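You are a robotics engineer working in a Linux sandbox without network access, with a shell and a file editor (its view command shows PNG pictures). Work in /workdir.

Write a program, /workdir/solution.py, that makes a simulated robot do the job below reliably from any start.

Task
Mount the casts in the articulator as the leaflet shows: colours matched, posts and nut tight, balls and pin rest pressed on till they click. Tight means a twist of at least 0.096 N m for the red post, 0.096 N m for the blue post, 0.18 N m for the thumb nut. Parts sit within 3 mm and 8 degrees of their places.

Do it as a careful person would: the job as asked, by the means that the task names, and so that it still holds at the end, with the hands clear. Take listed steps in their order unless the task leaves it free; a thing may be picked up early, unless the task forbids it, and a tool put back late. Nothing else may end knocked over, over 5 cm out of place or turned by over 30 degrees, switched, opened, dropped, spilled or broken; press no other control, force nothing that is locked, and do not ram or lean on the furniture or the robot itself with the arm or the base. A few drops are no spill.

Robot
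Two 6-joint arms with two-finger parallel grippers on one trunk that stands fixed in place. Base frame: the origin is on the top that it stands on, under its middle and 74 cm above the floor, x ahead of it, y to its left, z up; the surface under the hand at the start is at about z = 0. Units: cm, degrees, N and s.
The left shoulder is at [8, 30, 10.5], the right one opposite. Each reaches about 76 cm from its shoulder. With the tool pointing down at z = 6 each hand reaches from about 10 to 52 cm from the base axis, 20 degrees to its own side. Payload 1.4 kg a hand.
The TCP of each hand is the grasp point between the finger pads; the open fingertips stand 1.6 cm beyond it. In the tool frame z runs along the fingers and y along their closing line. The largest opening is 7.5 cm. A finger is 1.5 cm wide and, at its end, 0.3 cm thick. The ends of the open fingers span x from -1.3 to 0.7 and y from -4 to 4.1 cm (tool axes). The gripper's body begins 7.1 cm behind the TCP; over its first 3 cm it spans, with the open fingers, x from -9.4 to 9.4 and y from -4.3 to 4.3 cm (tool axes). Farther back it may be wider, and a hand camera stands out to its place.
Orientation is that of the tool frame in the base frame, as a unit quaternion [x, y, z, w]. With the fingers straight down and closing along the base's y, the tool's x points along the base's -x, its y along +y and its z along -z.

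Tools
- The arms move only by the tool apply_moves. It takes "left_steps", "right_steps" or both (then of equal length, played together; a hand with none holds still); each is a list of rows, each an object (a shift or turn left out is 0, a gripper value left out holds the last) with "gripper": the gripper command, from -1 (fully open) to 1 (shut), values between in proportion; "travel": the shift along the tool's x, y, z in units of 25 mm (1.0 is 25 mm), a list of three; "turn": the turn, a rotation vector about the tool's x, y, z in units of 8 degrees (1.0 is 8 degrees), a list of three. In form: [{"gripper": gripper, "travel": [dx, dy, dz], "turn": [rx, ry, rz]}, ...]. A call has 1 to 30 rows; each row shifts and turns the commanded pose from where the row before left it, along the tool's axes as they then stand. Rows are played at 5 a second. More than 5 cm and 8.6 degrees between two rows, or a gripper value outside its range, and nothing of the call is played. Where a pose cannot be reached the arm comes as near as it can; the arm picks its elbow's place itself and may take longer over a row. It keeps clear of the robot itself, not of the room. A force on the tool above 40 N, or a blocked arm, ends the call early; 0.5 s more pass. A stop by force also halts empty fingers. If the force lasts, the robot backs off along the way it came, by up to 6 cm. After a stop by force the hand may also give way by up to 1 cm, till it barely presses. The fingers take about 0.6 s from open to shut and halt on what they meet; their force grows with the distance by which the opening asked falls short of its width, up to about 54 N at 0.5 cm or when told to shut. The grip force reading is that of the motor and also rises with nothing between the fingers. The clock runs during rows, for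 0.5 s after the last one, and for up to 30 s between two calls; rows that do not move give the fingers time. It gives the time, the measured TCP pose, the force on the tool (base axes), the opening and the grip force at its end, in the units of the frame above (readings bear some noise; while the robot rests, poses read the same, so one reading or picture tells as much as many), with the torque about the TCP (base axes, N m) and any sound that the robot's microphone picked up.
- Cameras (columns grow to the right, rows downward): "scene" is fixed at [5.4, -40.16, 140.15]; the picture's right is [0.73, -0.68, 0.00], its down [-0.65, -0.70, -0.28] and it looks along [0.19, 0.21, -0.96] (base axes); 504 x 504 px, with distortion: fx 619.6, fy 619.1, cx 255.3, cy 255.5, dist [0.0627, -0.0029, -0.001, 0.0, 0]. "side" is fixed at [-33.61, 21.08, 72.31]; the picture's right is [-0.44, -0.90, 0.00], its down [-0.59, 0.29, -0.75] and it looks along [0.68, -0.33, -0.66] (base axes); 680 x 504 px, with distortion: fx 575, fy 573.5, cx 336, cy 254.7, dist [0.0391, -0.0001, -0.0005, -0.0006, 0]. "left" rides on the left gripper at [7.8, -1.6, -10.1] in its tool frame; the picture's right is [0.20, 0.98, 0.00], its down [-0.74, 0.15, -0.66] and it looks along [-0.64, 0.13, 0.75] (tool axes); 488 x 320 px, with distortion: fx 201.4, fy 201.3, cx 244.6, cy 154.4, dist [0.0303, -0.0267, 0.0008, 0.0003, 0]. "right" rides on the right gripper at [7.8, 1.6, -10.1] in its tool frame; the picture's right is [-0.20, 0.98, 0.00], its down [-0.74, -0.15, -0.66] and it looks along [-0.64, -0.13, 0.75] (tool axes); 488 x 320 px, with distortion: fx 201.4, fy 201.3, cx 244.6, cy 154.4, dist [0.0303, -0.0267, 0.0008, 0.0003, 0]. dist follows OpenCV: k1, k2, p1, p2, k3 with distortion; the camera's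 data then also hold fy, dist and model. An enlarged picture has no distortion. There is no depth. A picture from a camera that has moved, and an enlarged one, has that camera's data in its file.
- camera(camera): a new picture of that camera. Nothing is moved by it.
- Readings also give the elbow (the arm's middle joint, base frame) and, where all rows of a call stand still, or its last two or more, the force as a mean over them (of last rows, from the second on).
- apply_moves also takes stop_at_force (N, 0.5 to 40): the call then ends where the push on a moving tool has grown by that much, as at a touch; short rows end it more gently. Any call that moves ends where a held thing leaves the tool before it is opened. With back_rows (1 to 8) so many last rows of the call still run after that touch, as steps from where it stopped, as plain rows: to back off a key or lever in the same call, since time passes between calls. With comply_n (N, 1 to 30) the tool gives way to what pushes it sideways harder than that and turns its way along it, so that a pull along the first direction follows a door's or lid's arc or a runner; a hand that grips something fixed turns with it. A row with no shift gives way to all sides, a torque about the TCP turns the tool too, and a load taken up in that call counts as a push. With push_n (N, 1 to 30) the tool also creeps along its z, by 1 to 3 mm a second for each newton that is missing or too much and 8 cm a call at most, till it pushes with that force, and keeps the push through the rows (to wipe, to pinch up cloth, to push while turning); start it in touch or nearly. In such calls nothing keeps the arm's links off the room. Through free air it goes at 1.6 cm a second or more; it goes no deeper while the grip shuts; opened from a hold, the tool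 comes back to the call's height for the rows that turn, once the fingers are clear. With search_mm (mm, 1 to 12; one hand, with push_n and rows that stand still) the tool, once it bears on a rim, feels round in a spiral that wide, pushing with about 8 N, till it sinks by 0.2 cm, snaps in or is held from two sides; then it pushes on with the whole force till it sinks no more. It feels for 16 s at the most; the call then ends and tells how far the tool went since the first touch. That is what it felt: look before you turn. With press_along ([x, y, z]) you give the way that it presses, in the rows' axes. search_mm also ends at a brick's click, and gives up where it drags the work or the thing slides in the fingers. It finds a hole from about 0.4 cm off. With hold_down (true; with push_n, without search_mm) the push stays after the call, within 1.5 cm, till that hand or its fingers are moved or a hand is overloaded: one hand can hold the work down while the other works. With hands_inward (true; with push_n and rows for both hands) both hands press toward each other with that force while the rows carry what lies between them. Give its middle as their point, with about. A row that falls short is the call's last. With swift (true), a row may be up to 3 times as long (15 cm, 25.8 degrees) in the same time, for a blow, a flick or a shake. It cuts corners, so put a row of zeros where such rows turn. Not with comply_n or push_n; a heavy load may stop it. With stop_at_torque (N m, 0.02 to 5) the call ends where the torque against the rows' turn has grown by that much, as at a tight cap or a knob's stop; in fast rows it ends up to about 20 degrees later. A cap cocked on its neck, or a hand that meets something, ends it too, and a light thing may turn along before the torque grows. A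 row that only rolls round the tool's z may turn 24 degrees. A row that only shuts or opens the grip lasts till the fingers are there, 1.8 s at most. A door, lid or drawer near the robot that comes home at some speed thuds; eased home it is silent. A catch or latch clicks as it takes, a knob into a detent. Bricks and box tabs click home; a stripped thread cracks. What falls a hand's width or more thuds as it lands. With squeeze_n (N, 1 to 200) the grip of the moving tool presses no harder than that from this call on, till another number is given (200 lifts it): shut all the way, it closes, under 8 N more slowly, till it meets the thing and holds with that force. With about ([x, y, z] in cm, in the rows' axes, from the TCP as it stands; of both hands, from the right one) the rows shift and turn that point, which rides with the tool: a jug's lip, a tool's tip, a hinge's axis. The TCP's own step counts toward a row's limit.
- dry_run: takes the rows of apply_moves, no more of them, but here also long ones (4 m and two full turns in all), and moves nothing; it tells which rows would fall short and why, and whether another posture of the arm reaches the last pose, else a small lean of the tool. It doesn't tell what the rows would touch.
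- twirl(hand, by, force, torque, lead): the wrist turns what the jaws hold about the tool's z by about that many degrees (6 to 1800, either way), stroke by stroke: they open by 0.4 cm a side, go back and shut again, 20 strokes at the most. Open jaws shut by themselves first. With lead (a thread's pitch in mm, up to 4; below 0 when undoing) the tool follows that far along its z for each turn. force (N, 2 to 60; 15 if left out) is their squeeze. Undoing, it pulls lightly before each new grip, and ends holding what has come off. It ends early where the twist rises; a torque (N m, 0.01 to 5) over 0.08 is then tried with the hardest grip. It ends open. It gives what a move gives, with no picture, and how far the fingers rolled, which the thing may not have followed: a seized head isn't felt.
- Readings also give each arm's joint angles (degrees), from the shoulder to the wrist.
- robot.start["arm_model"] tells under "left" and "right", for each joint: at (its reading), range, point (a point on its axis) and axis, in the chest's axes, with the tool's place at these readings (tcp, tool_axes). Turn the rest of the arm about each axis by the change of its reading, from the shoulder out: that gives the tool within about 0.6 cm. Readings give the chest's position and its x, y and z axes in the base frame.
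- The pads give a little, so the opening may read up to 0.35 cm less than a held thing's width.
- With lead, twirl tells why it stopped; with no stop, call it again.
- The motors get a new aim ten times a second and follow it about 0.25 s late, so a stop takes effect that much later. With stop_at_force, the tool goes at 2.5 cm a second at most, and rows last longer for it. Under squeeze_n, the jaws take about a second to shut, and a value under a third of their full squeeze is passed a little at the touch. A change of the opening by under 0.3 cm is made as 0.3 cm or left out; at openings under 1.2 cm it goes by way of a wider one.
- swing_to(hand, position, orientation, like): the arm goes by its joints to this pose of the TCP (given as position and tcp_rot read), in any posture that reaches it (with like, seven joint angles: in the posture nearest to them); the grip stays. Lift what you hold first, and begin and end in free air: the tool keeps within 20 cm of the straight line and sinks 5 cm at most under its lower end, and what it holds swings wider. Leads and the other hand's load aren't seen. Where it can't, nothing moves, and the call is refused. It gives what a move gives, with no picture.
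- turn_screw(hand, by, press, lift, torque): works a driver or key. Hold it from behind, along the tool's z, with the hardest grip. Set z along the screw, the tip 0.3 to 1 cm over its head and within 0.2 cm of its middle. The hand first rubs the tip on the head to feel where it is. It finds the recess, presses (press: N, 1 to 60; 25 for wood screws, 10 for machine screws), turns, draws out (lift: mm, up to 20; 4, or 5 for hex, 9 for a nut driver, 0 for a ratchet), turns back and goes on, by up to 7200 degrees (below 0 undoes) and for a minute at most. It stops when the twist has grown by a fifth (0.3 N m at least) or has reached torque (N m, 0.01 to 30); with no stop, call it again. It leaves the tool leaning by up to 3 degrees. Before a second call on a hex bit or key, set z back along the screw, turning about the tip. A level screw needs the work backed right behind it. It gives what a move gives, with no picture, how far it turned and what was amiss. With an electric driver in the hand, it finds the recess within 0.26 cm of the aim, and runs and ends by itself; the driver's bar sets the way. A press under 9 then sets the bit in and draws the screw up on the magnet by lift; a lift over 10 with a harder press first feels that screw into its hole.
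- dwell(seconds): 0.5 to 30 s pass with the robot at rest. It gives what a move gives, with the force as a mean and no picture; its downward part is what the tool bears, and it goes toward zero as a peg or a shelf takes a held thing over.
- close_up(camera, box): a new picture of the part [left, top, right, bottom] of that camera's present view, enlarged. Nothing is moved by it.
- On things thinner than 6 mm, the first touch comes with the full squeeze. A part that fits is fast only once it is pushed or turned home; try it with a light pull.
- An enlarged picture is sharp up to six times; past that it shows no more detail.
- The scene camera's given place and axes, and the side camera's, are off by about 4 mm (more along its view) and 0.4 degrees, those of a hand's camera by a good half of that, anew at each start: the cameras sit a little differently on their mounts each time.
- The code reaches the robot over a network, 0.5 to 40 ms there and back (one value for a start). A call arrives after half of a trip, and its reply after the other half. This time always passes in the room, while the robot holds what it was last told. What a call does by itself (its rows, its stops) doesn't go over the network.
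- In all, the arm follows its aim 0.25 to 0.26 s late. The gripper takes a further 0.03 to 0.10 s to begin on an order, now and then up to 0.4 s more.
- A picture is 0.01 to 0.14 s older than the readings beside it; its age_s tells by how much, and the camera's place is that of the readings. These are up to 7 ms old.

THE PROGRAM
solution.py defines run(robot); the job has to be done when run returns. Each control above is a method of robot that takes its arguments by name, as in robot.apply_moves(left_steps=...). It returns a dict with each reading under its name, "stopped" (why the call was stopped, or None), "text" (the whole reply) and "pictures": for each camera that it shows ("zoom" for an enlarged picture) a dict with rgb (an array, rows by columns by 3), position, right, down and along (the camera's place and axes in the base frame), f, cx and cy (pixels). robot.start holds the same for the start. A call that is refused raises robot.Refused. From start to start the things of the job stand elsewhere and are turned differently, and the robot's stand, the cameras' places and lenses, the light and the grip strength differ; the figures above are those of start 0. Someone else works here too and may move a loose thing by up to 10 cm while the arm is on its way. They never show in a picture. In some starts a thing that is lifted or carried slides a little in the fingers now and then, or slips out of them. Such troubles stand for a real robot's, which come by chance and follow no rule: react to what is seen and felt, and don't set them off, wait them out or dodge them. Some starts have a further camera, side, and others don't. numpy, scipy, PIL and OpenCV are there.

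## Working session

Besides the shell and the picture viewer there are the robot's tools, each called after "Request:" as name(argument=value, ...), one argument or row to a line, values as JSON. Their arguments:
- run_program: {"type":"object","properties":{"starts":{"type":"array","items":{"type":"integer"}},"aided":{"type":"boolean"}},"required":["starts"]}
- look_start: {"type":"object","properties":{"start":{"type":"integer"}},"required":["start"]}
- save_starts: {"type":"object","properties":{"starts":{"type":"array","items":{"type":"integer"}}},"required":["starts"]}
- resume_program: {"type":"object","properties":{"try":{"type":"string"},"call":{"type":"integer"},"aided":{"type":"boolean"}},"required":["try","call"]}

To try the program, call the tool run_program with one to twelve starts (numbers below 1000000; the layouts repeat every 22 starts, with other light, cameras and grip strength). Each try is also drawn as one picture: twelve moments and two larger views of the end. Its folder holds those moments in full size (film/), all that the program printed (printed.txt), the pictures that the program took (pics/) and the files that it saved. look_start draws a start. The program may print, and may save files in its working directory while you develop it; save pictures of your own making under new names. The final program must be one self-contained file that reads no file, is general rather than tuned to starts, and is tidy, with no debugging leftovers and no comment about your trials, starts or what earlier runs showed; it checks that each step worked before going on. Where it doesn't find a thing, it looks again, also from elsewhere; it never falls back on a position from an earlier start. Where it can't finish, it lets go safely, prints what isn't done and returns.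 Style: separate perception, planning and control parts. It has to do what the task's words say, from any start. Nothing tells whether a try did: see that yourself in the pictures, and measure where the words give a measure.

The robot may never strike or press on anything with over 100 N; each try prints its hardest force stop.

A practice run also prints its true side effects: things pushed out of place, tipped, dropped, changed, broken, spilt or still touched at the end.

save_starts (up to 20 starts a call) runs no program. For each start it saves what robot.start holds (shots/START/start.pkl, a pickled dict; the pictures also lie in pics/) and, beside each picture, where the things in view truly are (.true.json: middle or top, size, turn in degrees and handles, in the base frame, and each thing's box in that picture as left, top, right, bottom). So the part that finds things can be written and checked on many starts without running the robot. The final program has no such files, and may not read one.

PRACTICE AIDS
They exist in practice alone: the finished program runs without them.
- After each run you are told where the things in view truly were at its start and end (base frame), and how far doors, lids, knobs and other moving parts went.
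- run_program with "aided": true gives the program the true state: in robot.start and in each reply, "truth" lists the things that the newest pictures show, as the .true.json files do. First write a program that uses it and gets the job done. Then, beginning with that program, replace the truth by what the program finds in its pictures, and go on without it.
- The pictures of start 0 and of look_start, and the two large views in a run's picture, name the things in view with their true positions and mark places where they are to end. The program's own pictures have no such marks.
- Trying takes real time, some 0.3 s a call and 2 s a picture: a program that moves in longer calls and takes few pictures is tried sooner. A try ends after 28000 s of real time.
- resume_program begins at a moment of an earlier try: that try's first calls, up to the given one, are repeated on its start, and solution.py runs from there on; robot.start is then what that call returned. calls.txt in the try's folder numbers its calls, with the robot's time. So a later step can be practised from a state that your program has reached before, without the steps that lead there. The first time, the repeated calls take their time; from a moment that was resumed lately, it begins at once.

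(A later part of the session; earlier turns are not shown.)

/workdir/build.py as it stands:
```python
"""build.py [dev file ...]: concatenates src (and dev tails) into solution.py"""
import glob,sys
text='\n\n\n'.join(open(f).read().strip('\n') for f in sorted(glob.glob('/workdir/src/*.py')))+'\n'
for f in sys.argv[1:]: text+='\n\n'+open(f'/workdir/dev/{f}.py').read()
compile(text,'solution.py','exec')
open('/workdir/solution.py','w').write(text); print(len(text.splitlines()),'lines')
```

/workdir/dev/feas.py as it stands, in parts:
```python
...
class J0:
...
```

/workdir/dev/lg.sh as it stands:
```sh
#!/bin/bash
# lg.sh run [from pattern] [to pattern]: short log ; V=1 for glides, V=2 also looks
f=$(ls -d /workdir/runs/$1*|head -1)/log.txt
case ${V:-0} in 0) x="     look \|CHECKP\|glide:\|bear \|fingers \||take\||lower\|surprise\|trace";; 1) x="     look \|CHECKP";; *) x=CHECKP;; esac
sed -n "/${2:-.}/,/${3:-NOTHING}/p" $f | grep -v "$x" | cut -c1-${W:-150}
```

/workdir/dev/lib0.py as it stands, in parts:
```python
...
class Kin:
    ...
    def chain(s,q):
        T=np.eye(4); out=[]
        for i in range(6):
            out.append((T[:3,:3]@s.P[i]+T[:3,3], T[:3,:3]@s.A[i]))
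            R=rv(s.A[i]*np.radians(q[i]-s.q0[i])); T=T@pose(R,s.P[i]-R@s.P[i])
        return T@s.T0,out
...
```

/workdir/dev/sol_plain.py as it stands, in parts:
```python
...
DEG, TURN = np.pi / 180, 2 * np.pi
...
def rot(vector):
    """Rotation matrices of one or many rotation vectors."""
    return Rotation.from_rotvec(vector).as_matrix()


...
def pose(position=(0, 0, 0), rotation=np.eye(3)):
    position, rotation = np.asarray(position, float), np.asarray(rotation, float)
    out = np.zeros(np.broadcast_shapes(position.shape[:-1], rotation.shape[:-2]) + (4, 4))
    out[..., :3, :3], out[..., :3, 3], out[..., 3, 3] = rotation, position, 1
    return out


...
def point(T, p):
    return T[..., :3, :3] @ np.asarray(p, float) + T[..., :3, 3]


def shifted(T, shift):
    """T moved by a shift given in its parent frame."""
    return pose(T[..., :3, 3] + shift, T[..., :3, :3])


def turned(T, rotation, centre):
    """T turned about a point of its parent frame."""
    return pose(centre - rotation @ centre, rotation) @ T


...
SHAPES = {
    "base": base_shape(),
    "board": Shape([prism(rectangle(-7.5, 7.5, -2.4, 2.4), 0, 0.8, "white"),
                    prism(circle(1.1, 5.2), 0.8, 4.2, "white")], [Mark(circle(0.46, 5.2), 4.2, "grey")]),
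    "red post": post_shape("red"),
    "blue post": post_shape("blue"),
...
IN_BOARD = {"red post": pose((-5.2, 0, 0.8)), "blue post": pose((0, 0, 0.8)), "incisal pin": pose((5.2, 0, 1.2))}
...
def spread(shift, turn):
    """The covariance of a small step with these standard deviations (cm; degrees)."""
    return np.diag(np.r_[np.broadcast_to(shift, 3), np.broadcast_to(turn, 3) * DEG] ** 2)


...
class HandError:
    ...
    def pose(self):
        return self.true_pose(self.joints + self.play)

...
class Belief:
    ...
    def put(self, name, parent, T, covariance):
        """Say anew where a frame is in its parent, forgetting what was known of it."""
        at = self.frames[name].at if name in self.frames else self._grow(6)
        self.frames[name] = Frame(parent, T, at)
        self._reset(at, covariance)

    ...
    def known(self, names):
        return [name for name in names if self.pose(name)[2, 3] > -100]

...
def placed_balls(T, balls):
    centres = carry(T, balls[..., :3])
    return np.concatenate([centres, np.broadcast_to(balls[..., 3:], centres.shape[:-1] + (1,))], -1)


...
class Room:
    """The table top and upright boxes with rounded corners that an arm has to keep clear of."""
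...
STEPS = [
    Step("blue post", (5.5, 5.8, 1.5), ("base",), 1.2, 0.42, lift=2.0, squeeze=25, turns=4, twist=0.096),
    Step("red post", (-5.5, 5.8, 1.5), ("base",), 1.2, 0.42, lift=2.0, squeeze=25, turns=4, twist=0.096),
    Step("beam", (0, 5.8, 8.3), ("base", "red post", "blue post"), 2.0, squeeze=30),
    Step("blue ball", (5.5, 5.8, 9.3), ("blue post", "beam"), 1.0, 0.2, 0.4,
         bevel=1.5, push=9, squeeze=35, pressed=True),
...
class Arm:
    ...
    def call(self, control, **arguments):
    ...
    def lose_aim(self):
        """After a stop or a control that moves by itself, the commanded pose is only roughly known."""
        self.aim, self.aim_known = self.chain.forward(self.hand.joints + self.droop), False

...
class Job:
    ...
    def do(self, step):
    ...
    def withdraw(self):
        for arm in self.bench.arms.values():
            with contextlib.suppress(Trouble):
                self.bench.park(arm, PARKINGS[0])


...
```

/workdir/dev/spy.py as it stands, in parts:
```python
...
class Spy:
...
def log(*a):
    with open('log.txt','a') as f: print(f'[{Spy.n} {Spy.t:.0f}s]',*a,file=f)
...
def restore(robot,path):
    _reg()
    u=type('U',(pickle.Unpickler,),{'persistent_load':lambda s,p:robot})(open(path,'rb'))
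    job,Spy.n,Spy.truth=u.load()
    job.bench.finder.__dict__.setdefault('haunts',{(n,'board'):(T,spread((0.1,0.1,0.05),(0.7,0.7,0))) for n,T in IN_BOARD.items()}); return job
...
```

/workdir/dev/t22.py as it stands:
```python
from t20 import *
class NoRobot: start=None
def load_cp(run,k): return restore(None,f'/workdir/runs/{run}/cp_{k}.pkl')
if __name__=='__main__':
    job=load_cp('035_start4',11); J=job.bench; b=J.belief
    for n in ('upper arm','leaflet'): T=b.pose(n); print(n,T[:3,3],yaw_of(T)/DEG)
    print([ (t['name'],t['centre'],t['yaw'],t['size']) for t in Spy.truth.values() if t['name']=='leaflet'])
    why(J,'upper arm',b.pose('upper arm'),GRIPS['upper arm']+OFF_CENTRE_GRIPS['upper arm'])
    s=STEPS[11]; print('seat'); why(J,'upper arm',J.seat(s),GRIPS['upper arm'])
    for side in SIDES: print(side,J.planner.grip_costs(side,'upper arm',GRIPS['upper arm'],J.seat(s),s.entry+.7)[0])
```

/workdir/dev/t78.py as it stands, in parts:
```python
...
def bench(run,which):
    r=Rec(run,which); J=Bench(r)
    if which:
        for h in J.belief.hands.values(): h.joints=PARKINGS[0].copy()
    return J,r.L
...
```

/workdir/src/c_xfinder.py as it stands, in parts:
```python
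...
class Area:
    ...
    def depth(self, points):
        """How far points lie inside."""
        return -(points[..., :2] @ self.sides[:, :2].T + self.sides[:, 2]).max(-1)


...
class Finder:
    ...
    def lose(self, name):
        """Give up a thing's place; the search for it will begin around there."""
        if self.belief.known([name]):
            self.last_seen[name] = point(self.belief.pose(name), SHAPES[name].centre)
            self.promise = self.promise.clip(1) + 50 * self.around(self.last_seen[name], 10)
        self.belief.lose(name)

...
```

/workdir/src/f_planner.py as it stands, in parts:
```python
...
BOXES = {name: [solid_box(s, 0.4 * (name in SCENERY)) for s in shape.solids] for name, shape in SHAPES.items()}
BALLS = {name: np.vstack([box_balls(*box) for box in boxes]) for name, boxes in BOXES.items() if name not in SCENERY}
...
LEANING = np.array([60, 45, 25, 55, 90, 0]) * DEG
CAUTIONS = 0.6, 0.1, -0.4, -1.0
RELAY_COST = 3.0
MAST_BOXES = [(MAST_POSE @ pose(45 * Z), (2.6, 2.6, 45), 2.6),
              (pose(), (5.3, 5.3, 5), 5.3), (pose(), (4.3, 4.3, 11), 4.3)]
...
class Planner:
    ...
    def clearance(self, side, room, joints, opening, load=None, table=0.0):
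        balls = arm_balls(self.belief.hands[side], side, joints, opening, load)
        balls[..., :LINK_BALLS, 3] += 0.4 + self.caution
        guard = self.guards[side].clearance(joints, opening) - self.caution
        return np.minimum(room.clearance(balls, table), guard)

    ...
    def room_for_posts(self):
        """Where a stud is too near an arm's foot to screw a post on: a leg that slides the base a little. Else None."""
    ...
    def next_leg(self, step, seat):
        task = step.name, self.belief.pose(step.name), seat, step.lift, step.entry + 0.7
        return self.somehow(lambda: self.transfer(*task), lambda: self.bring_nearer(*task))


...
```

Request:
resume_program(
  try="052_start254",
  call=291,
  aided=true,
)

```text
start 254: the program ran to its end; ended at 501 s after 51 calls; force stops 0; side effects: none; picture: runs/054_start254/film.png
truly, at the start (base frame, cm): articulator base middle [30.5, 7.8, 1.4], turned -96.0 degrees; cross beam middle [34.9, 27.8, 0.5], turned -86.0 degrees; green mounting plate middle [24.7, -8.4, 0.8], turned 9.0 degrees; lower cast middle [40.5, -35.8, 1.9], turned -60.0 degrees; wax bite middle [37.6, -16.2, 0.5], turned -155.0 degrees; upper cast middle [43.7, -6.2, 2.2], turned 97.0 degrees; orange mounting plate middle [10.9, -4.0, 1.5], turned -86.0 degrees; upper arm middle [46.4, 30.5, 0.8], turned 179.0 degrees; incisal pin middle [22.3, 27.2, 7.0], turned -95.0 degrees; red post middle [23.2, 37.4, 5.2], turned -95.0 degrees; red hinge ball middle [35.3, -7.3, 0.9], turned -155.0 degrees; blue post middle [22.8, 32.2, 5.2], turned -95.0 degrees; blue hinge ball middle [9.0, 10.9, 0.9], turned 26.0 degrees; pin rest middle [41.1, 47.6, 0.6], turned 31.0 degrees; thumb nut middle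 [29.1, -21.2, 0.8], turned -109.0 degrees; parts board middle [22.8, 32.2, 2.1], turned -95.0 degrees
truly, at the end (base frame, cm): articulator base middle [30.5, 7.8, 1.4], turned -96.0 degrees; cross beam middle [36.9, 7.0, 8.8], turned -96.0 degrees; green mounting plate middle [24.7, -8.4, 0.8], turned 9.0 degrees; lower cast middle [40.5, -35.8, 1.9], turned -60.0 degrees; wax bite middle [37.6, -16.2, 0.5], turned -155.0 degrees; upper cast middle [43.7, -6.2, 2.2], turned 97.0 degrees; orange mounting plate middle [10.9, -4.0, 1.5], turned -86.0 degrees; upper arm middle [46.4, 30.5, 0.8], turned 179.0 degrees; incisal pin middle [22.3, 27.2, 7.0], turned -95.0 degrees; red post middle [37.5, 12.5, 5.9], turned 119.0 degrees; red hinge ball middle [35.3, -7.3, 0.9], turned -155.0 degrees; blue post middle [36.3, 1.6, 5.9], turned 100.0 degrees; blue hinge ball middle [36.3, 1.6, 10.6], turned -150.0 degrees; pin rest middle [41.1, 47.6, 0.6], turned 31.0 degrees; thumb nut middle [29.1, -21.2, 0.8], turned -109.0 degrees; parts board middle [22.8, 32.2, 2.1], turned -95.0 degrees
```

```bash
cd /workdir && V=2 W=170 dev/lg.sh 054_start254 | head -70; ls runs | tail -3
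```

```text
[291 449s] do blue ball
[292 449s]    astray 29.78 -8.40 90.0
[292 449s]    plan leg(left grip(tilt 70) [36.24  1.35  9.3 ] c5.1 last) -14.999999999999998
[292 449s] ||take left blue ball grip(tilt 70)
[294 452s]     look l blue ball m0.81 l10 d0.34
[298 454s]     look l blue ball m0.70 l12 d0.56
[300 456s]     look l blue ball m0.66 l12 d0.51
[301 456s]    dip 90 90
[305 458s]     look l blue ball m0.65 l12 d0.46
[305 458s]   truth blue ball [9.0, 10.9, 0.9] yaw 26.0 tilt 90 [0.0, 1.8] belief [ 8.96 10.71  0.89] yaw 25.9 tilt 90.0
[306 460s]    fingers 1.72 33.9 {'squeeze_n': 35}
[308 460s]     look l blue ball m0.66 l7 d0.50
[308 460s]    in hand [ 0.05 -0.02  0.02  0.45  0.34 -0.29]
[308 460s] |||lower left blue ball .
[310 464s]     look l beam m0.87 l38 d0.10 | blue post m0.50 l4 d0.08 | blue ball m0.77 l11 d0.22 | base m0.76 l28 d0.11
[312 465s]     look l beam m0.90 l32 d0.08 | blue post m0.50 l2 d0.03 | blue ball m0.58 l10 d0.08 | base m0.77 l36 d0.04
[314 466s]     look l beam m0.80 l17 d0.14 | blue post m0.86 l1 d0.03 | blue ball m0.48 l10 d0.44 | base m0.89 l11 d0.02
[315 466s]     look s beam m0.92 l33 d0.05 | blue post m0.00 l0 d0.01 | blue ball m0.46 l8 d0.79 | base m0.69 l42 d0.09
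[315 466s]    = blue ball: true xy [ 0.06 -0.03] z [10.6, 13.2] yaw -55 tilt 0 | belief [ 0.04 -0.07  1.37] yaw 127.0 tilt 0.2
[316 468s]    glide: miss [-0.    0.03 -0.16] F [-0.3 -1.3  0.6] (9.6, 0)
[317 468s]     look l beam m0.78 l14 d0.03 | blue post m0.87 l2 d0.01 | blue ball m0.56 l9 d0.42 | base m0.72 l16 d0.04
[318 469s]    glide: miss [0.01 0.02 0.23] F [-0.8 -2.3  2.3] (9.4, 1)
[319 469s]     look l beam m0.76 l15 d0.06 | blue post m0.86 l2 d0.04 | blue ball m0.57 l10 d0.42 | base m0.69 l15 d0.05
[319 469s]    sank to 0.19 True [-0.03  0.    0.  ] 9.4 1
[319 469s]    = blue ball: true xy [ 0.06 -0.03] z [9.4, 12.0] yaw -56 tilt 1 | belief [-0.03  0.02  0.19] yaw 126.3 tilt 0.9
[320 470s]    fingers 3.12 0.0 {}
[322 471s]     look l beam m0.79 l10 d0.01 | blue post m0.87 l2 d0.04 | blue ball m0.62 l13 d0.76
[322 471s]    astray 0.15 0.04 0.3
[322 471s] ||press blue ball
[324 478s]    swing left [ 0.2  0.   0.1 -0.1  0.3  0.3]
[326 484s]    swing right [-0.   0.1  0.  -0.3  0.  -0. ]
[327 484s]      surprise beam as right sees it 23
[327 484s]     look r beam m0.82 l22 d0.36 | blue post m0.90 l2 d0.37 | blue ball m0.69 l15 d0.58 | base m0.80 l17 d0.54
[331 487s]     look r beam m0.80 l16 d0.06 | blue post m0.81 l1 d0.03 | blue ball m0.72 l10 d0.31
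[334 489s]     look r beam m0.75 l16 d0.03 | blue post m0.88 l1 d0.04 | blue ball m0.71 l8 d0.39
[335 490s]    bear 0 [ 0.07 -0.01  0.15] [1.6 1.4 1.5]
[336 491s]    bear 4 [0.05 0.01 0.01] [-2.3 -2.3  3.4]
[337 492s]    bear 8 [-0.07 -0.03 -0.09] [-3.2 -4.   4.2]
[338 492s]    bear 12 [-0.18 -0.07 -0.23] [-3.4 -4.8  7.7]
[339 493s]     > apply_moves {'heard': 'snap'}
[339 493s]    bear 16 [-0.19  0.05 -0.39] [-1.8 -2.3 13.1]
[340 495s]    = blue ball: true xy [ 0.06 -0.03] z [9.3, 11.9] yaw -54 tilt 0 | belief [-0.   -0.01  0.22] yaw 126.2 tilt 0.2
[340 495s] DONE blue ball cpu 5 00:18
[340 495s]    = blue ball: true xy [ 0.06 -0.03] z [9.3, 11.9] yaw -54 tilt 0 | belief [-0.   -0.01  0.01] yaw 126.3 tilt 0.1
[342 501s]    swing right [-0.2 -0.1 -0.1  0.2 -0.3 -0.3]
[342 501s] END
052_start280
052_start282
054_start254
```

```bash
cd /workdir && cat >> dev/tr.py <<'EOF'
def go_on_later(robot,path,upto=99,lose=()):
    """from a checkpoint that is older than the resumed moment"""
    job=restore(Spy(robot),path)
    for a in job.bench.arms.values(): a.call('dwell',seconds=.5); a.lose_aim()
    for n in lose: job.bench.finder.lose(n)
    try:
        for step in STEPS[len(job.done):upto]: job.do(step)
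    except Trouble as e: log('STOPPED',e)
    except Exception: log('CRASH',traceback.format_exc()); raise
    job.withdraw(); log('END')
EOF
cat > dev/x9.py <<'EOF'
def run(robot):
    go_on_later(robot,'/workdir/runs/052_start254/cp_3.pkl',4,['blue ball'])
EOF
python3 build.py spy tr trf x9
```

```text
3556 lines
```

Request:
resume_program(
  try="052_start254",
  call=302,
  aided=true,
)

```text
start 254: the program ran to its end; ended at 573 s after 72 calls; force stops 0; side effects: none; picture: runs/055_start254/film.png
truly, at the start (base frame, cm): articulator base middle [30.5, 7.8, 1.4], turned -96.0 degrees; cross beam middle [34.9, 27.8, 0.5], turned -86.0 degrees; green mounting plate middle [24.7, -8.4, 0.8], turned 9.0 degrees; lower cast middle [40.5, -35.8, 1.9], turned -60.0 degrees; wax bite middle [37.6, -16.2, 0.5], turned -155.0 degrees; upper cast middle [43.7, -6.2, 2.2], turned 97.0 degrees; orange mounting plate middle [10.9, -4.0, 1.5], turned -86.0 degrees; upper arm middle [46.4, 30.5, 0.8], turned 179.0 degrees; incisal pin middle [22.3, 27.2, 7.0], turned -95.0 degrees; red post middle [23.2, 37.4, 5.2], turned -95.0 degrees; red hinge ball middle [35.3, -7.3, 0.9], turned -155.0 degrees; blue post middle [22.8, 32.2, 5.2], turned -95.0 degrees; blue hinge ball middle [9.0, 10.9, 0.9], turned 26.0 degrees; pin rest middle [41.1, 47.6, 0.6], turned 31.0 degrees; thumb nut middle [29.1, -21.2, 0.8], turned -109.0 degrees; parts board middle [22.8, 32.2, 2.1], turned -95.0 degrees
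truly, at the end (base frame, cm): articulator base middle [30.5, 7.8, 1.4], turned -96.0 degrees; cross beam middle [36.9, 7.0, 8.8], turned -96.0 degrees; green mounting plate middle [24.7, -8.4, 0.8], turned 9.0 degrees; lower cast middle [40.5, -35.8, 1.9], turned -60.0 degrees; wax bite middle [37.6, -16.2, 0.5], turned -155.0 degrees; upper cast middle [43.7, -6.2, 2.2], turned 97.0 degrees; orange mounting plate middle [10.9, -4.0, 1.5], turned -86.0 degrees; upper arm middle [46.4, 30.5, 0.8], turned 179.0 degrees; incisal pin middle [22.3, 27.2, 7.0], turned -95.0 degrees; red post middle [37.5, 12.5, 5.9], turned 119.0 degrees; red hinge ball middle [35.3, -7.3, 0.9], turned -155.0 degrees; blue post middle [36.3, 1.6, 5.9], turned 100.0 degrees; blue hinge ball middle [4.5, 17.7, 0.9], turned -64.0 degrees; pin rest middle [41.1, 47.6, 0.6], turned 31.0 degrees; thumb nut middle [29.1, -21.2, 0.8], turned -109.0 degrees; parts board middle [22.8, 32.2, 2.1], turned -95.0 degrees
```

```bash
cd /workdir && cp solution_051.py solution.py; V=2 W=190 dev/lg.sh 055_start254 | head -90
```

```text
[293 462s] do blue ball
[294 462s] ||find [blue ball]
[295 462s]       at truth blue ball shows 0.00 score 0.55 top [ 0.73 72.55 30.06  1.57]
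[295 462s]       at truth blue ball shows 0.00 score 0.53 top [ 0.78 64.24 25.57  0.  ]
[300 462s]    search scene 1 lost ['blue ball']
[301 462s]       at truth blue ball shows 1.00 score 0.81 top [ 0.79  4.38 17.22  0.39]
[301 462s]       at truth blue ball shows 1.00 score 0.73 top [ 0.75 -5.55 13.47  5.11]
[302 462s]    search left 1 lost []
[302 462s]    astray 36.52 -8.40 90.0
[302 462s]    plan leg(left grip(tilt 90 skew -20) [19.09  0.91  0.89] c0.9 relay) -14.999999999999998
[302 462s] ||take left blue ball grip(tilt 90 skew -20)
[303 472s]    swing left [-0.   0.1 -0.1  0.  -0.  -0. ]
[304 475s]     > apply_moves {'left hand out of reach, approached as far as the arm can': "row 12 (row 12: the arm would meet the robot's body; short by 0.6 cm and 2.0 degrees)"}
[304 475s]    halts [np.float64(0.564128652007055)]
[304 475s] ||||TROUBLE in reach_for : the left arm came too near to the robot @ ['reach_for', 'go_over', 'go', 'travel', 'command', 'call']
[304 475s] |recover blue ball the left arm came too near to the robot
[305 476s]    astray 36.52 -8.40 90.0
[306 477s]    fingers 6.14 0.1 {}
[308 478s]    astray 36.52 -8.40 90.0
[308 478s]    plan leg(left grip(tilt 90 skew -20) [19.09  0.91  0.89] c0.8 relay) -14.999999999999998
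[308 478s] ||take left blue ball grip(tilt 90 skew -20)
[309 484s]    swing left [ 0.1 -0.1 -0.   0.  -0.1  0.1]
[310 485s]     > apply_moves {'left hand out of reach, approached as far as the arm can': "row 2 (row 2: the arm would meet the robot's body; short by 0.6 cm and 0.0 degrees)"}
[310 485s]    halts [np.float64(0.564128652007055), np.float64(0.8496038085773416)]
[310 485s] ||||TROUBLE in reach_for : the left arm came too near to the robot @ ['reach_for', 'go_over', 'go', 'travel', 'command', 'call']
[310 485s] |recover blue ball the left arm came too near to the robot
[311 486s]    astray 36.52 -8.40 90.0
[312 487s]    fingers 6.14 0.1 {}
[314 488s]    astray 36.52 -8.40 90.0
[314 488s]    plan leg(left grip(tilt 90 skew -20) [32.91 44.09  0.89] c1.0 relay) -14.999999999999998
[314 488s] ||take left blue ball grip(tilt 90 skew -20)
[315 494s]    swing left [-0.   0.   0.  -0.3 -0.1 -0.1]
[316 495s]     > apply_moves {'left hand out of reach, approached as far as the arm can': "row 3 (row 3: the arm would meet the robot's body; short by 0.8 cm and 2.0 degrees)"}
[316 495s]    halts [np.float64(0.564128652007055), np.float64(0.8496038085773416), np.float64(0.7366274062079885)]
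[316 495s] ||||TROUBLE in reach_for : the left arm came too near to the robot @ ['reach_for', 'go_over', 'go', 'travel', 'command', 'call']
[316 495s] |recover blue ball the left arm came too near to the robot
[317 496s]    astray 36.52 -8.40 90.0
[318 497s]    fingers 6.14 0.0 {}
[320 498s]    astray 36.52 -8.40 90.0
[320 498s]    plan leg(left grip(tilt 90 skew -20) [32.91 44.09  0.89] c1.0 relay) -14.999999999999998
[320 498s] ||take left blue ball grip(tilt 90 skew -20)
[321 504s]    swing left [ 0.   0.1 -0.  -0.  -0.   0. ]
[322 506s]     > apply_moves {'left hand out of reach, approached as far as the arm can': "row 3 (row 3: the arm would meet the robot's body; short by 0.9 cm and 1.0 degrees)"}
[322 506s]    halts [np.float64(0.564128652007055), np.float64(0.8496038085773416), np.float64(0.7366274062079885), np.float64(0.22032823614972546)]
[322 506s] ||||TROUBLE in reach_for : the left arm came too near to the robot @ ['reach_for', 'go_over', 'go', 'travel', 'command', 'call']
[322 506s] |recover blue ball the left arm came too near to the robot
[323 507s]    astray 36.52 -8.40 90.0
[324 508s]    fingers 6.14 0.0 {}
[326 509s]    astray 36.52 -8.40 90.0
[326 509s]    plan leg(left grip(tilt 90 skew -20) [36.71 30.    0.89] c0.9 relay) -14.999999999999998
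[326 509s] ||take left blue ball grip(tilt 90 skew -20)
[327 514s]    swing left [ 0.  -0.1  0.  -0.1  0.   0. ]
[328 516s]     > apply_moves {'left hand out of reach, approached as far as the arm can': "row 5 (row 5: the arm would meet the robot's body; short by 0.7 cm and 2.0 degrees)"}
[328 516s]    halts [np.float64(0.564128652007055), np.float64(0.8496038085773416), np.float64(0.7366274062079885), np.float64(0.22032823614972546), np.float64(-0.31959297734259634)]
[328 516s] ||||TROUBLE in reach_for : the left arm came too near to the robot @ ['reach_for', 'go_over', 'go', 'travel', 'command', 'call']
[328 516s] |recover blue ball the left arm came too near to the robot
[329 517s]    astray 36.52 -8.40 90.0
[330 518s]    fingers 6.16 0.1 {}
[331 519s]     > apply_moves {'left hand out of reach, approached as far as the arm can': "row 1 (row 1: the arm would meet the robot's body; short by 1.2 cm and 0.0 degrees)"}
[331 519s]    halts [np.float64(0.564128652007055), np.float64(0.8496038085773416), np.float64(0.7366274062079885), np.float64(0.22032823614972546), np.float64(-0.31959297734259634), np.floa
[331 519s] |||TROUBLE in glide : the left arm came too near to the robot @ ['glide', 'command', 'call']
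[332 519s]    astray 36.52 -8.40 90.0
[332 519s]    plan leg(left grip(tilt 90 skew -20) [32.91 44.09  0.89] c1.0 relay) -14.999999999999998
[332 519s] ||take left blue ball grip(tilt 90 skew -20)
[333 524s]    swing left [ 0.1 -0.   0.  -0.  -0.  -0.1]
[334 526s]     > apply_moves {'left hand out of reach, approached as far as the arm can': "row 4 (row 4: the arm would meet the robot's body; short by 0.9 cm and 3.0 degrees)"}
[334 526s]    halts [np.float64(0.564128652007055), np.float64(0.8496038085773416), np.float64(0.7366274062079885), np.float64(0.22032823614972546), np.float64(-0.31959297734259634), np.floa
[334 526s] ||||TROUBLE in reach_for : the left arm came too near to the robot @ ['reach_for', 'go_over', 'go', 'travel', 'command', 'call']
[334 526s] |recover blue ball the left arm came too near to the robot
[335 526s]    astray 36.52 -8.40 90.0
[336 528s]    fingers 6.16 0.0 {}
[338 529s]    astray 36.52 -8.40 90.0
[338 529s]    plan leg(left grip(tilt 90 skew -20) [36.71 30.    0.89] c0.9 relay) -14.999999999999998
[338 529s] ||take left blue ball grip(tilt 90 skew -20)
[339 534s]    swing left [ 0.1 -0.1 -0.  -0.1  0.1  0.1]
[340 536s]     > apply_moves {'left hand out of reach, approached as far as the arm can': "row 3 (row 3: the arm would meet the robot's body; short by 1.2 cm and 1.0 degrees)"}
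[340 536s]    halts [np.float64(0.564128652007055), np.float64(0.8496038085773416), np.float64(0.7366274062079885), np.float64(0.22032823614972546), np.float64(-0.31959297734259634), np.floa
[340 536s] ||||TROUBLE in reach_for : the left arm came too near to the robot @ ['reach_for', 'go_over', 'go', 'travel', 'command', 'call']
[340 536s] |recover blue ball the left arm came too near to the robot
[341 536s]    astray 36.52 -8.40 90.0
[342 537s]    fingers 6.16 0.1 {}
[344 539s]    astray 36.52 -8.40 90.0
[344 539s]    plan leg(left grip(tilt 90 skew -20) [19.09  0.91  0.89] c0.8 relay) -14.999999999999998
[344 539s] ||take left blue ball grip(tilt 90 skew -20)
[345 544s]    swing left [ 0.  -0.1 -0.1 -0.1  0.   0.1]
[346 546s]     > apply_moves {'left hand out of reach, approached as far as the arm can': "row 7 (row 7: the arm would meet the robot's body; short by 0.9 cm and 2.0 degrees)"}
[346 546s]    halts [np.float64(0.564128652007055), np.float64(0.8496038085773416), np.float64(0.7366274062079885), np.float64(0.22032823614972546), np.float64(-0.31959297734259634), np.floa
[346 546s] ||||TROUBLE in reach_for : the left arm came too near to the robot @ ['reach_for', 'go_over', 'go', 'travel', 'command', 'call']
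[346 546s] |recover blue ball the left arm came too near to the robot
[347 547s]    astray 36.52 -8.40 90.0
```

```bash
cd /workdir && sed -i 's/^CAUTIONS = 0.6, 0.1, -0.4, -1.0$/CAUTIONS = 0.6, 0.1, -0.4/' src/f_planner.py
cat > dev/t102.py <<'EOF'
from feas import *
rng=np.random.default_rng(int(sys.argv[1])); bad=[]; N=0
for n in map(int,sys.argv[2:]):
    J=J0(n); b=J.belief; P=J.planner; l=P.room_for_posts()
    if l: b.put('base',None,l.goal,spread(.1,1))
    B=b.pose('base')
    for s in STEPS:
        G=B@pose(s.seat); T0=b.pose(s.name); c=point(T0,SHAPES[s.name].centre)
        if s.name not in IN_BOARD:
            k=0
            for _ in range(40):
                a=rng.uniform(0,TURN); d=rng.uniform(5,10); T=shifted(turned(T0,rot(rng.uniform(-90,90)*DEG*Z),c),d*np.array([np.cos(a),np.sin(a),0]))
                boxes=[(b.pose(m)@pose(ce),h,r) for m in b.known(SHAPES) if m!=s.name for ce,h,r in BOXES[m]]+MAST_BOXES+[(pose(h.chain.foot),(3.7,10.1,6.7),.1) for h in b.hands.values()]
                if Room(boxes).clearance(placed_balls(T,BALLS[s.name])[None],np.inf)[0]<1 or J.finder.table.depth(T[:3,3])<SHAPES[s.name].radius+1: continue
                b.put(s.name,None,T,spread(.1,1)); t=time.time(); l=P.next_leg(s,G); N+=1; k+=1
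                if l is None or P.caution<0: print(n,s.name,point(T,SHAPES[s.name].centre)[:2].round(1),'NONE' if l is None else 'tight %.1f'%P.caution,'%.0fs'%(time.time()-t),flush=True); bad.append((n,s.name,T,l is None))
                if k==3: break
        b.put(s.name,'base',pose(s.seat),spread(.1,1))
    print('layout',n,'done',N,flush=True); pickle.dump(bad,open(f'/tmp/bad{sys.argv[1]}.pkl','wb'))
EOF
cd dev && export OMP_NUM_THREADS=1 OPENBLAS_NUM_THREADS=1 && (timeout 570 python3 t102.py 1 0 1 2 3 4 5 50 51 8 9 10 > /tmp/a.txt 2>&1 & timeout 570 python3 t102.py 2 11 12 13 14 15 16 17 18 19 20 21 > /tmp/b.txt 2>&1; wait); cat /tmp/a.txt /tmp/b.txt
```

```text
layout 0 done 33
1 pin rest [54.1  4.9] NONE 2s
layout 1 done 63
layout 2 done 96
3 blue ball [73.1 44.9] NONE 2s
3 blue ball [74.5 31. ] NONE 2s
3 blue ball [73.7 37.4] NONE 2s
3 pin rest [73.5 36.9] NONE 2s
3 pin rest [76.1 44.6] NONE 2s
3 pin rest [75.7 49.7] NONE 2s
layout 3 done 129
4 blue ball [73.8 47.5] NONE 2s
layout 4 done 162
layout 5 done 195
layout 50 done 228
51 thumb nut [ 65.2 -13.2] NONE 2s
layout 51 done 261
8 thumb nut [ 35.6 -27. ] NONE 2s
layout 8 done 294
layout 9 done 327
layout 10 done 360
layout 11 done 33
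layout 12 done 66
layout 13 done 99
layout 14 done 132
15 pin rest [64.8 12.9] NONE 1s
layout 15 done 165
layout 16 done 198
17 pin rest [12.4 31.4] NONE 2s
layout 17 done 231
18 upper cast [ 72.  -28.5] tight -0.4 1s
layout 18 done 264
layout 19 done 297
layout 20 done 330
21 pin rest [72.7 46.2] NONE 2s
21 wax bite [ 14.4 -25.4] tight -0.4 2s
layout 21 done 363
```

```bash
cd /workdir && grep -H "off centre" runs/052_*/log.txt | sed 's/runs.//; s/.log.txt//' | cut -c1-100; cd dev; cat t95.py; python3 t95.py 2>&1 | tail -32
```

```text
052_start245:[904 1108s]    off centre [-0.13 -0.    0.  ] yaw -1.5
052_start245:[931 1139s]    off centre [-0.15  0.    0.  ] yaw -1.6
052_start245:[958 1170s]    off centre [-0.12  0.01  0.  ] yaw -1.3
052_start252:[962 1221s]    off centre [-0.17  0.05 -0.  ] yaw 1.3
052_start252:[991 1261s]    off centre [-0.13  0.04 -0.  ] yaw 2.0
052_start252:[1018 1298s]    off centre [-0.09  0.03 -0.  ] yaw 1.9
052_start253:[866 1101s]    off centre [-0.04  0.07 -0.  ] yaw -1.6
052_start255:[908 1124s]    off centre [-0.08  0.12 -0.  ] yaw 0.6
052_start255:[935 1160s]    off centre [-0.05  0.08 -0.  ] yaw 0.4
052_start256:[878 1138s]    off centre [-0.01  0.13 -0.  ] yaw 2.8
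052_start257:[986 1198s]    off centre [-0.07  0.03 -0.  ] yaw -0.6
052_start258:[889 1167s]    off centre [-0.08  0.01  0.  ] yaw -2.3
052_start259:[939 1165s]    off centre [-0.13  0.05 -0.  ] yaw 0.9
052_start259:[965 1196s]    off centre [-0.06  0.01 -0.  ] yaw 0.9
052_start260:[1060 1256s]    off centre [-0.02  0.04  0.  ] yaw -1.0
052_start280:[897 1141s]    off centre [-0.12  0.04  0.  ] yaw -2.4
from t22 import *
import glob,os
for r in sorted(glob.glob('/workdir/runs/0[45]*/cp_14.pkl'))[-34:]:
    run=r.split('/')[-2]
    try: job=load_cp(run,14)
    except Exception as e: print(run,e); continue
    t=Spy.truth; b=job.bench.belief
    ref=np.array([[-5.5,5.8],[5.5,5.8],[0,-6.8],[-5.5,5.8],[5.5,5.8]]); got=np.array([t[n]['centre'][:2] for n in('red post','blue post','pin rest','red ball','blue ball')])
    a,g=ref-ref.mean(0),got-got.mean(0); ang=np.arctan2((a[:,0]*g[:,1]-a[:,1]*g[:,0]).sum(),(a*g).sum()); R=rot(ang*Z)[:2,:2]
    loc=lambda n:(np.array(t[n]['centre'][:2])-got.mean(0))@R+ref.mean(0)-SEATS[n][:2,3]-SHAPES[n].centre[:2]
    A=b.relative('upper arm','base')[0]; P=b.relative('incisal pin','base')[0]
    print(run,'pin',loc('incisal pin'),'tilt',t['incisal pin']['tilt'],'arm',loc('upper arm'),'%.1f'%(wrap(t['upper arm']['yaw']*DEG-ang)/DEG),'nut',loc('thumb nut'),'wax',loc('wax bite'),'| bel arm',A[:2,3],'%.1f'%(yaw_of(A)/DEG),'hole',point(A,(0,-6.8,0))[:2]+(0,6.8))
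048_start215 pin [-0.23 -0.07] tilt 0 arm [-0.08  0.04] -1.0 nut [0.01 0.03] wax [0.01 0.18] | bel arm [-0.07  0.04] -0.5 hole [-0.14  0.04]
048_start219 pin [-0.    0.02] tilt 0 arm [0.01 0.01] -0.2 nut [-0.    0.15] wax [0.01 0.11] | bel arm [0.01 0.  ] -0.6 hole [-0.06  0.  ]
049_start220 pin [-0.16 -0.02] tilt 2 arm [-0.13 -0.05] -1.3 nut [-0.06  0.04] wax [-0.06  0.11] | bel arm [0.03 0.04] -0.4 hole [-0.01  0.04]
049_start221 pin [-0.1  0.1] tilt 2 arm [-0.06  0.03] -0.7 nut [-0.03 -0.07] wax [0.02 0.07] | bel arm [-0.01  0.04] -0.7 hole [-0.09  0.04]
049_start223 pin [ 0.01 -0.04] tilt 3 arm [ 0.02 -0.06] -1.4 nut [ 0.02 -0.05] wax [-0.1   0.08] | bel arm [-0.01  0.01] -0.4 hole [-0.06  0.01]
049_start224 pin [-0.17 -0.04] tilt 1 arm [-0.02 -0.01] -1.0 nut [ 0.05 -0.  ] wax [0.02 0.14] | bel arm [0.03 0.06] -0.2 hole [0.01 0.06]
049_start225 pin [-0.1   0.01] tilt 2 arm [-0.03  0.01] -1.5 nut [ 0.04 -0.  ] wax [0.02 0.05] | bel arm [0.04 0.02] -0.2 hole [0.02 0.02]
049_start229 pin [-0.11  0.  ] tilt 0 arm [-0.05  0.  ] -0.6 nut [-0.04  0.04] wax [-0.04  0.13] | bel arm [0.02 0.08] -0.5 hole [-0.04  0.08]
049_start230 pin [-0.04 -0.03] tilt 0 arm [-0.01 -0.04] -0.8 nut [-0.02 -0.09] wax [-0.01  0.06] | bel arm [-0.06 -0.01] -0.5 hole [-0.13 -0.01]
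049_start232 pin [-0.09  0.01] tilt 0 arm [-0.08 -0.05] -0.8 nut [-0.02 -0.04] wax [-0.07  0.1 ] | bel arm [-0.07  0.1 ] -0.3 hole [-0.1  0.1]
049_start238 pin [-0.01 -0.06] tilt 2 arm [-0.09 -0.02] -0.2 nut [-0.13  0.08] wax [-0.08  0.17] | bel arm [ 0.04 -0.01] -0.3 hole [ 0.01 -0.01]
050_start205 pin [-0.1  -0.09] tilt 0 arm [-0.11 -0.02] -0.3 nut [-0.08 -0.07] wax [-0.05  0.08] | bel arm [-0.12 -0.03] -1.0 hole [-0.24 -0.02]
050_start217 pin [-0.11  0.01] tilt 1 arm [-0.1   0.01] -1.4 nut [-0.11 -0.08] wax [-0.05  0.07] | bel arm [-0.06  0.04] -0.8 hole [-0.16  0.05]
050_start226 pin [-0.21  0.06] tilt 2 arm [-0.08  0.01] -1.1 nut [ 0.03 -0.1 ] wax [-0.02  0.11] | bel arm [-0.02  0.06] -0.6 hole [-0.08  0.06]
050_start227 pin [-0.05 -0.06] tilt 3 arm [-0.08  0.01] -1.1 nut [-0.04 -0.04] wax [-0.09  0.03] | bel arm [-0.01  0.06] -0.6 hole [-0.08  0.06]
050_start228 pin [-0.19 -0.02] tilt 0 arm [-0.   -0.06] -1.0 nut [ 0.05 -0.06] wax [0.04 0.13] | bel arm [-0.07  0.06] -0.6 hole [-0.15  0.06]
050_start231 pin [-0.28 -0.09] tilt 1 arm [-0.06  0.06] -0.9 nut [-0.06  0.07] wax [0.04 0.15] | bel arm [-0.1   0.04] -1.1 hole [-0.23  0.04]
050_start233 pin [-0.07  0.07] tilt 0 arm [-0.01 -0.  ] -1.0 nut [ 0.07 -0.  ] wax [0.03 0.14] | bel arm [-0.04  0.08] -0.8 hole [-0.14  0.08]
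050_start234 pin [-0.11  0.09] tilt 2 arm [0.04 0.04] -1.3 nut [-0.01  0.05] wax [0.02 0.2 ] | bel arm [0.01 0.06] -0.6 hole [-0.07  0.06]
050_start235 pin [-0.11 -0.01] tilt 1 arm [-0.02  0.  ] -0.8 nut [-0.03 -0.04] wax [-0.08  0.1 ] | bel arm [0.01 0.07] -0.3 hole [-0.02  0.07]
050_start236 pin [-0.21  0.02] tilt 2 arm [-0.17  0.06] -1.0 nut [-0.09  0.05] wax [-0.01  0.09] | bel arm [-0.08  0.08] -0.2 hole [-0.1   0.08]
050_start237 pin [-0.06  0.04] tilt 2 arm [-0.07 -0.02] -0.7 nut [ 0.01 -0.03] wax [-0.01  0.03] | bel arm [-0.06  0.04] -0.5 hole [-0.13  0.04]
052_start245 pin [-0.08 -0.06] tilt 0 arm [-0.1   0.02] -0.4 nut [-0.1   0.03] wax [-0.1   0.08] | bel arm [-0.03  0.01] -0.8 hole [-0.12  0.01]
052_start252 pin [-0.04 -0.03] tilt 1 arm [-0.01 -0.04] -0.8 nut [-0.02 -0.09] wax [-0.07  0.14] | bel arm [-0.01  0.03] -0.7 hole [-0.09  0.03]
052_start253 pin [-0.09 -0.05] tilt 2 arm [0.01 0.08] -0.8 nut [-0.09  0.06] wax [-0.09  0.12] | bel arm [-0.    0.07] -0.3 hole [-0.04  0.07]
052_start255 pin [-0.07 -0.03] tilt 0 arm [-0.02 -0.01] -1.0 nut [ 0.05 -0.  ] wax [0.02 0.14] | bel arm [0.01 0.07] -0.6 hole [-0.05  0.08]
052_start256 pin [-0.17  0.1 ] tilt 1 arm [-0.09 -0.03] -1.2 nut [-0.06 -0.08] wax [-0.04  0.06] | bel arm [0.02 0.13] -0.3 hole [-0.01  0.13]
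052_start257 pin [-0.02 -0.1 ] tilt 2 arm [-0.01  0.06] -0.4 nut [-0.02  0.01] wax [0.01 0.11] | bel arm [-0.01  0.03] -0.5 hole [-0.07  0.03]
052_start258 pin [-0.09  0.02] tilt 3 arm [-0.18 -0.02] -0.8 nut [-0.1  -0.03] wax [-0.12  0.03] | bel arm [-0.02  0.01] -0.5 hole [-0.08  0.01]
052_start259 pin [-0.14 -0.01] tilt 0 arm [ 0.02 -0.01] -1.3 nut [-0.02 -0.1 ] wax [-0.02  0.05] | bel arm [0.   0.01] -0.6 hole [-0.06  0.01]
052_start260 pin [-0.16 -0.  ] tilt 2 arm [-0.1   0.04] -0.7 nut [-0.22 -0.02] wax [-0.08  0.14] | bel arm [0.01 0.04] -0.3 hole [-0.02  0.04]
052_start280 pin [-0.04 -0.01] tilt 3 arm [-0.11  0.05] -0.9 nut [-0.15 -0.04] wax [-0.04  0.09] | bel arm [-0.03  0.04] -0.7 hole [-0.12  0.04]
```

```bash
cd /workdir && python3 dev/lint.py && rm -rf src_056 && cp -r src src_056 && python3 build.py spy tr trf
```

```text
attr? close_up 897
attr? close_up 901
attr? equations 1247
attr? Refused 2421
attr? Counter 2608
attr? vertices 1247
long lines 0 of 3339
3552 lines
```

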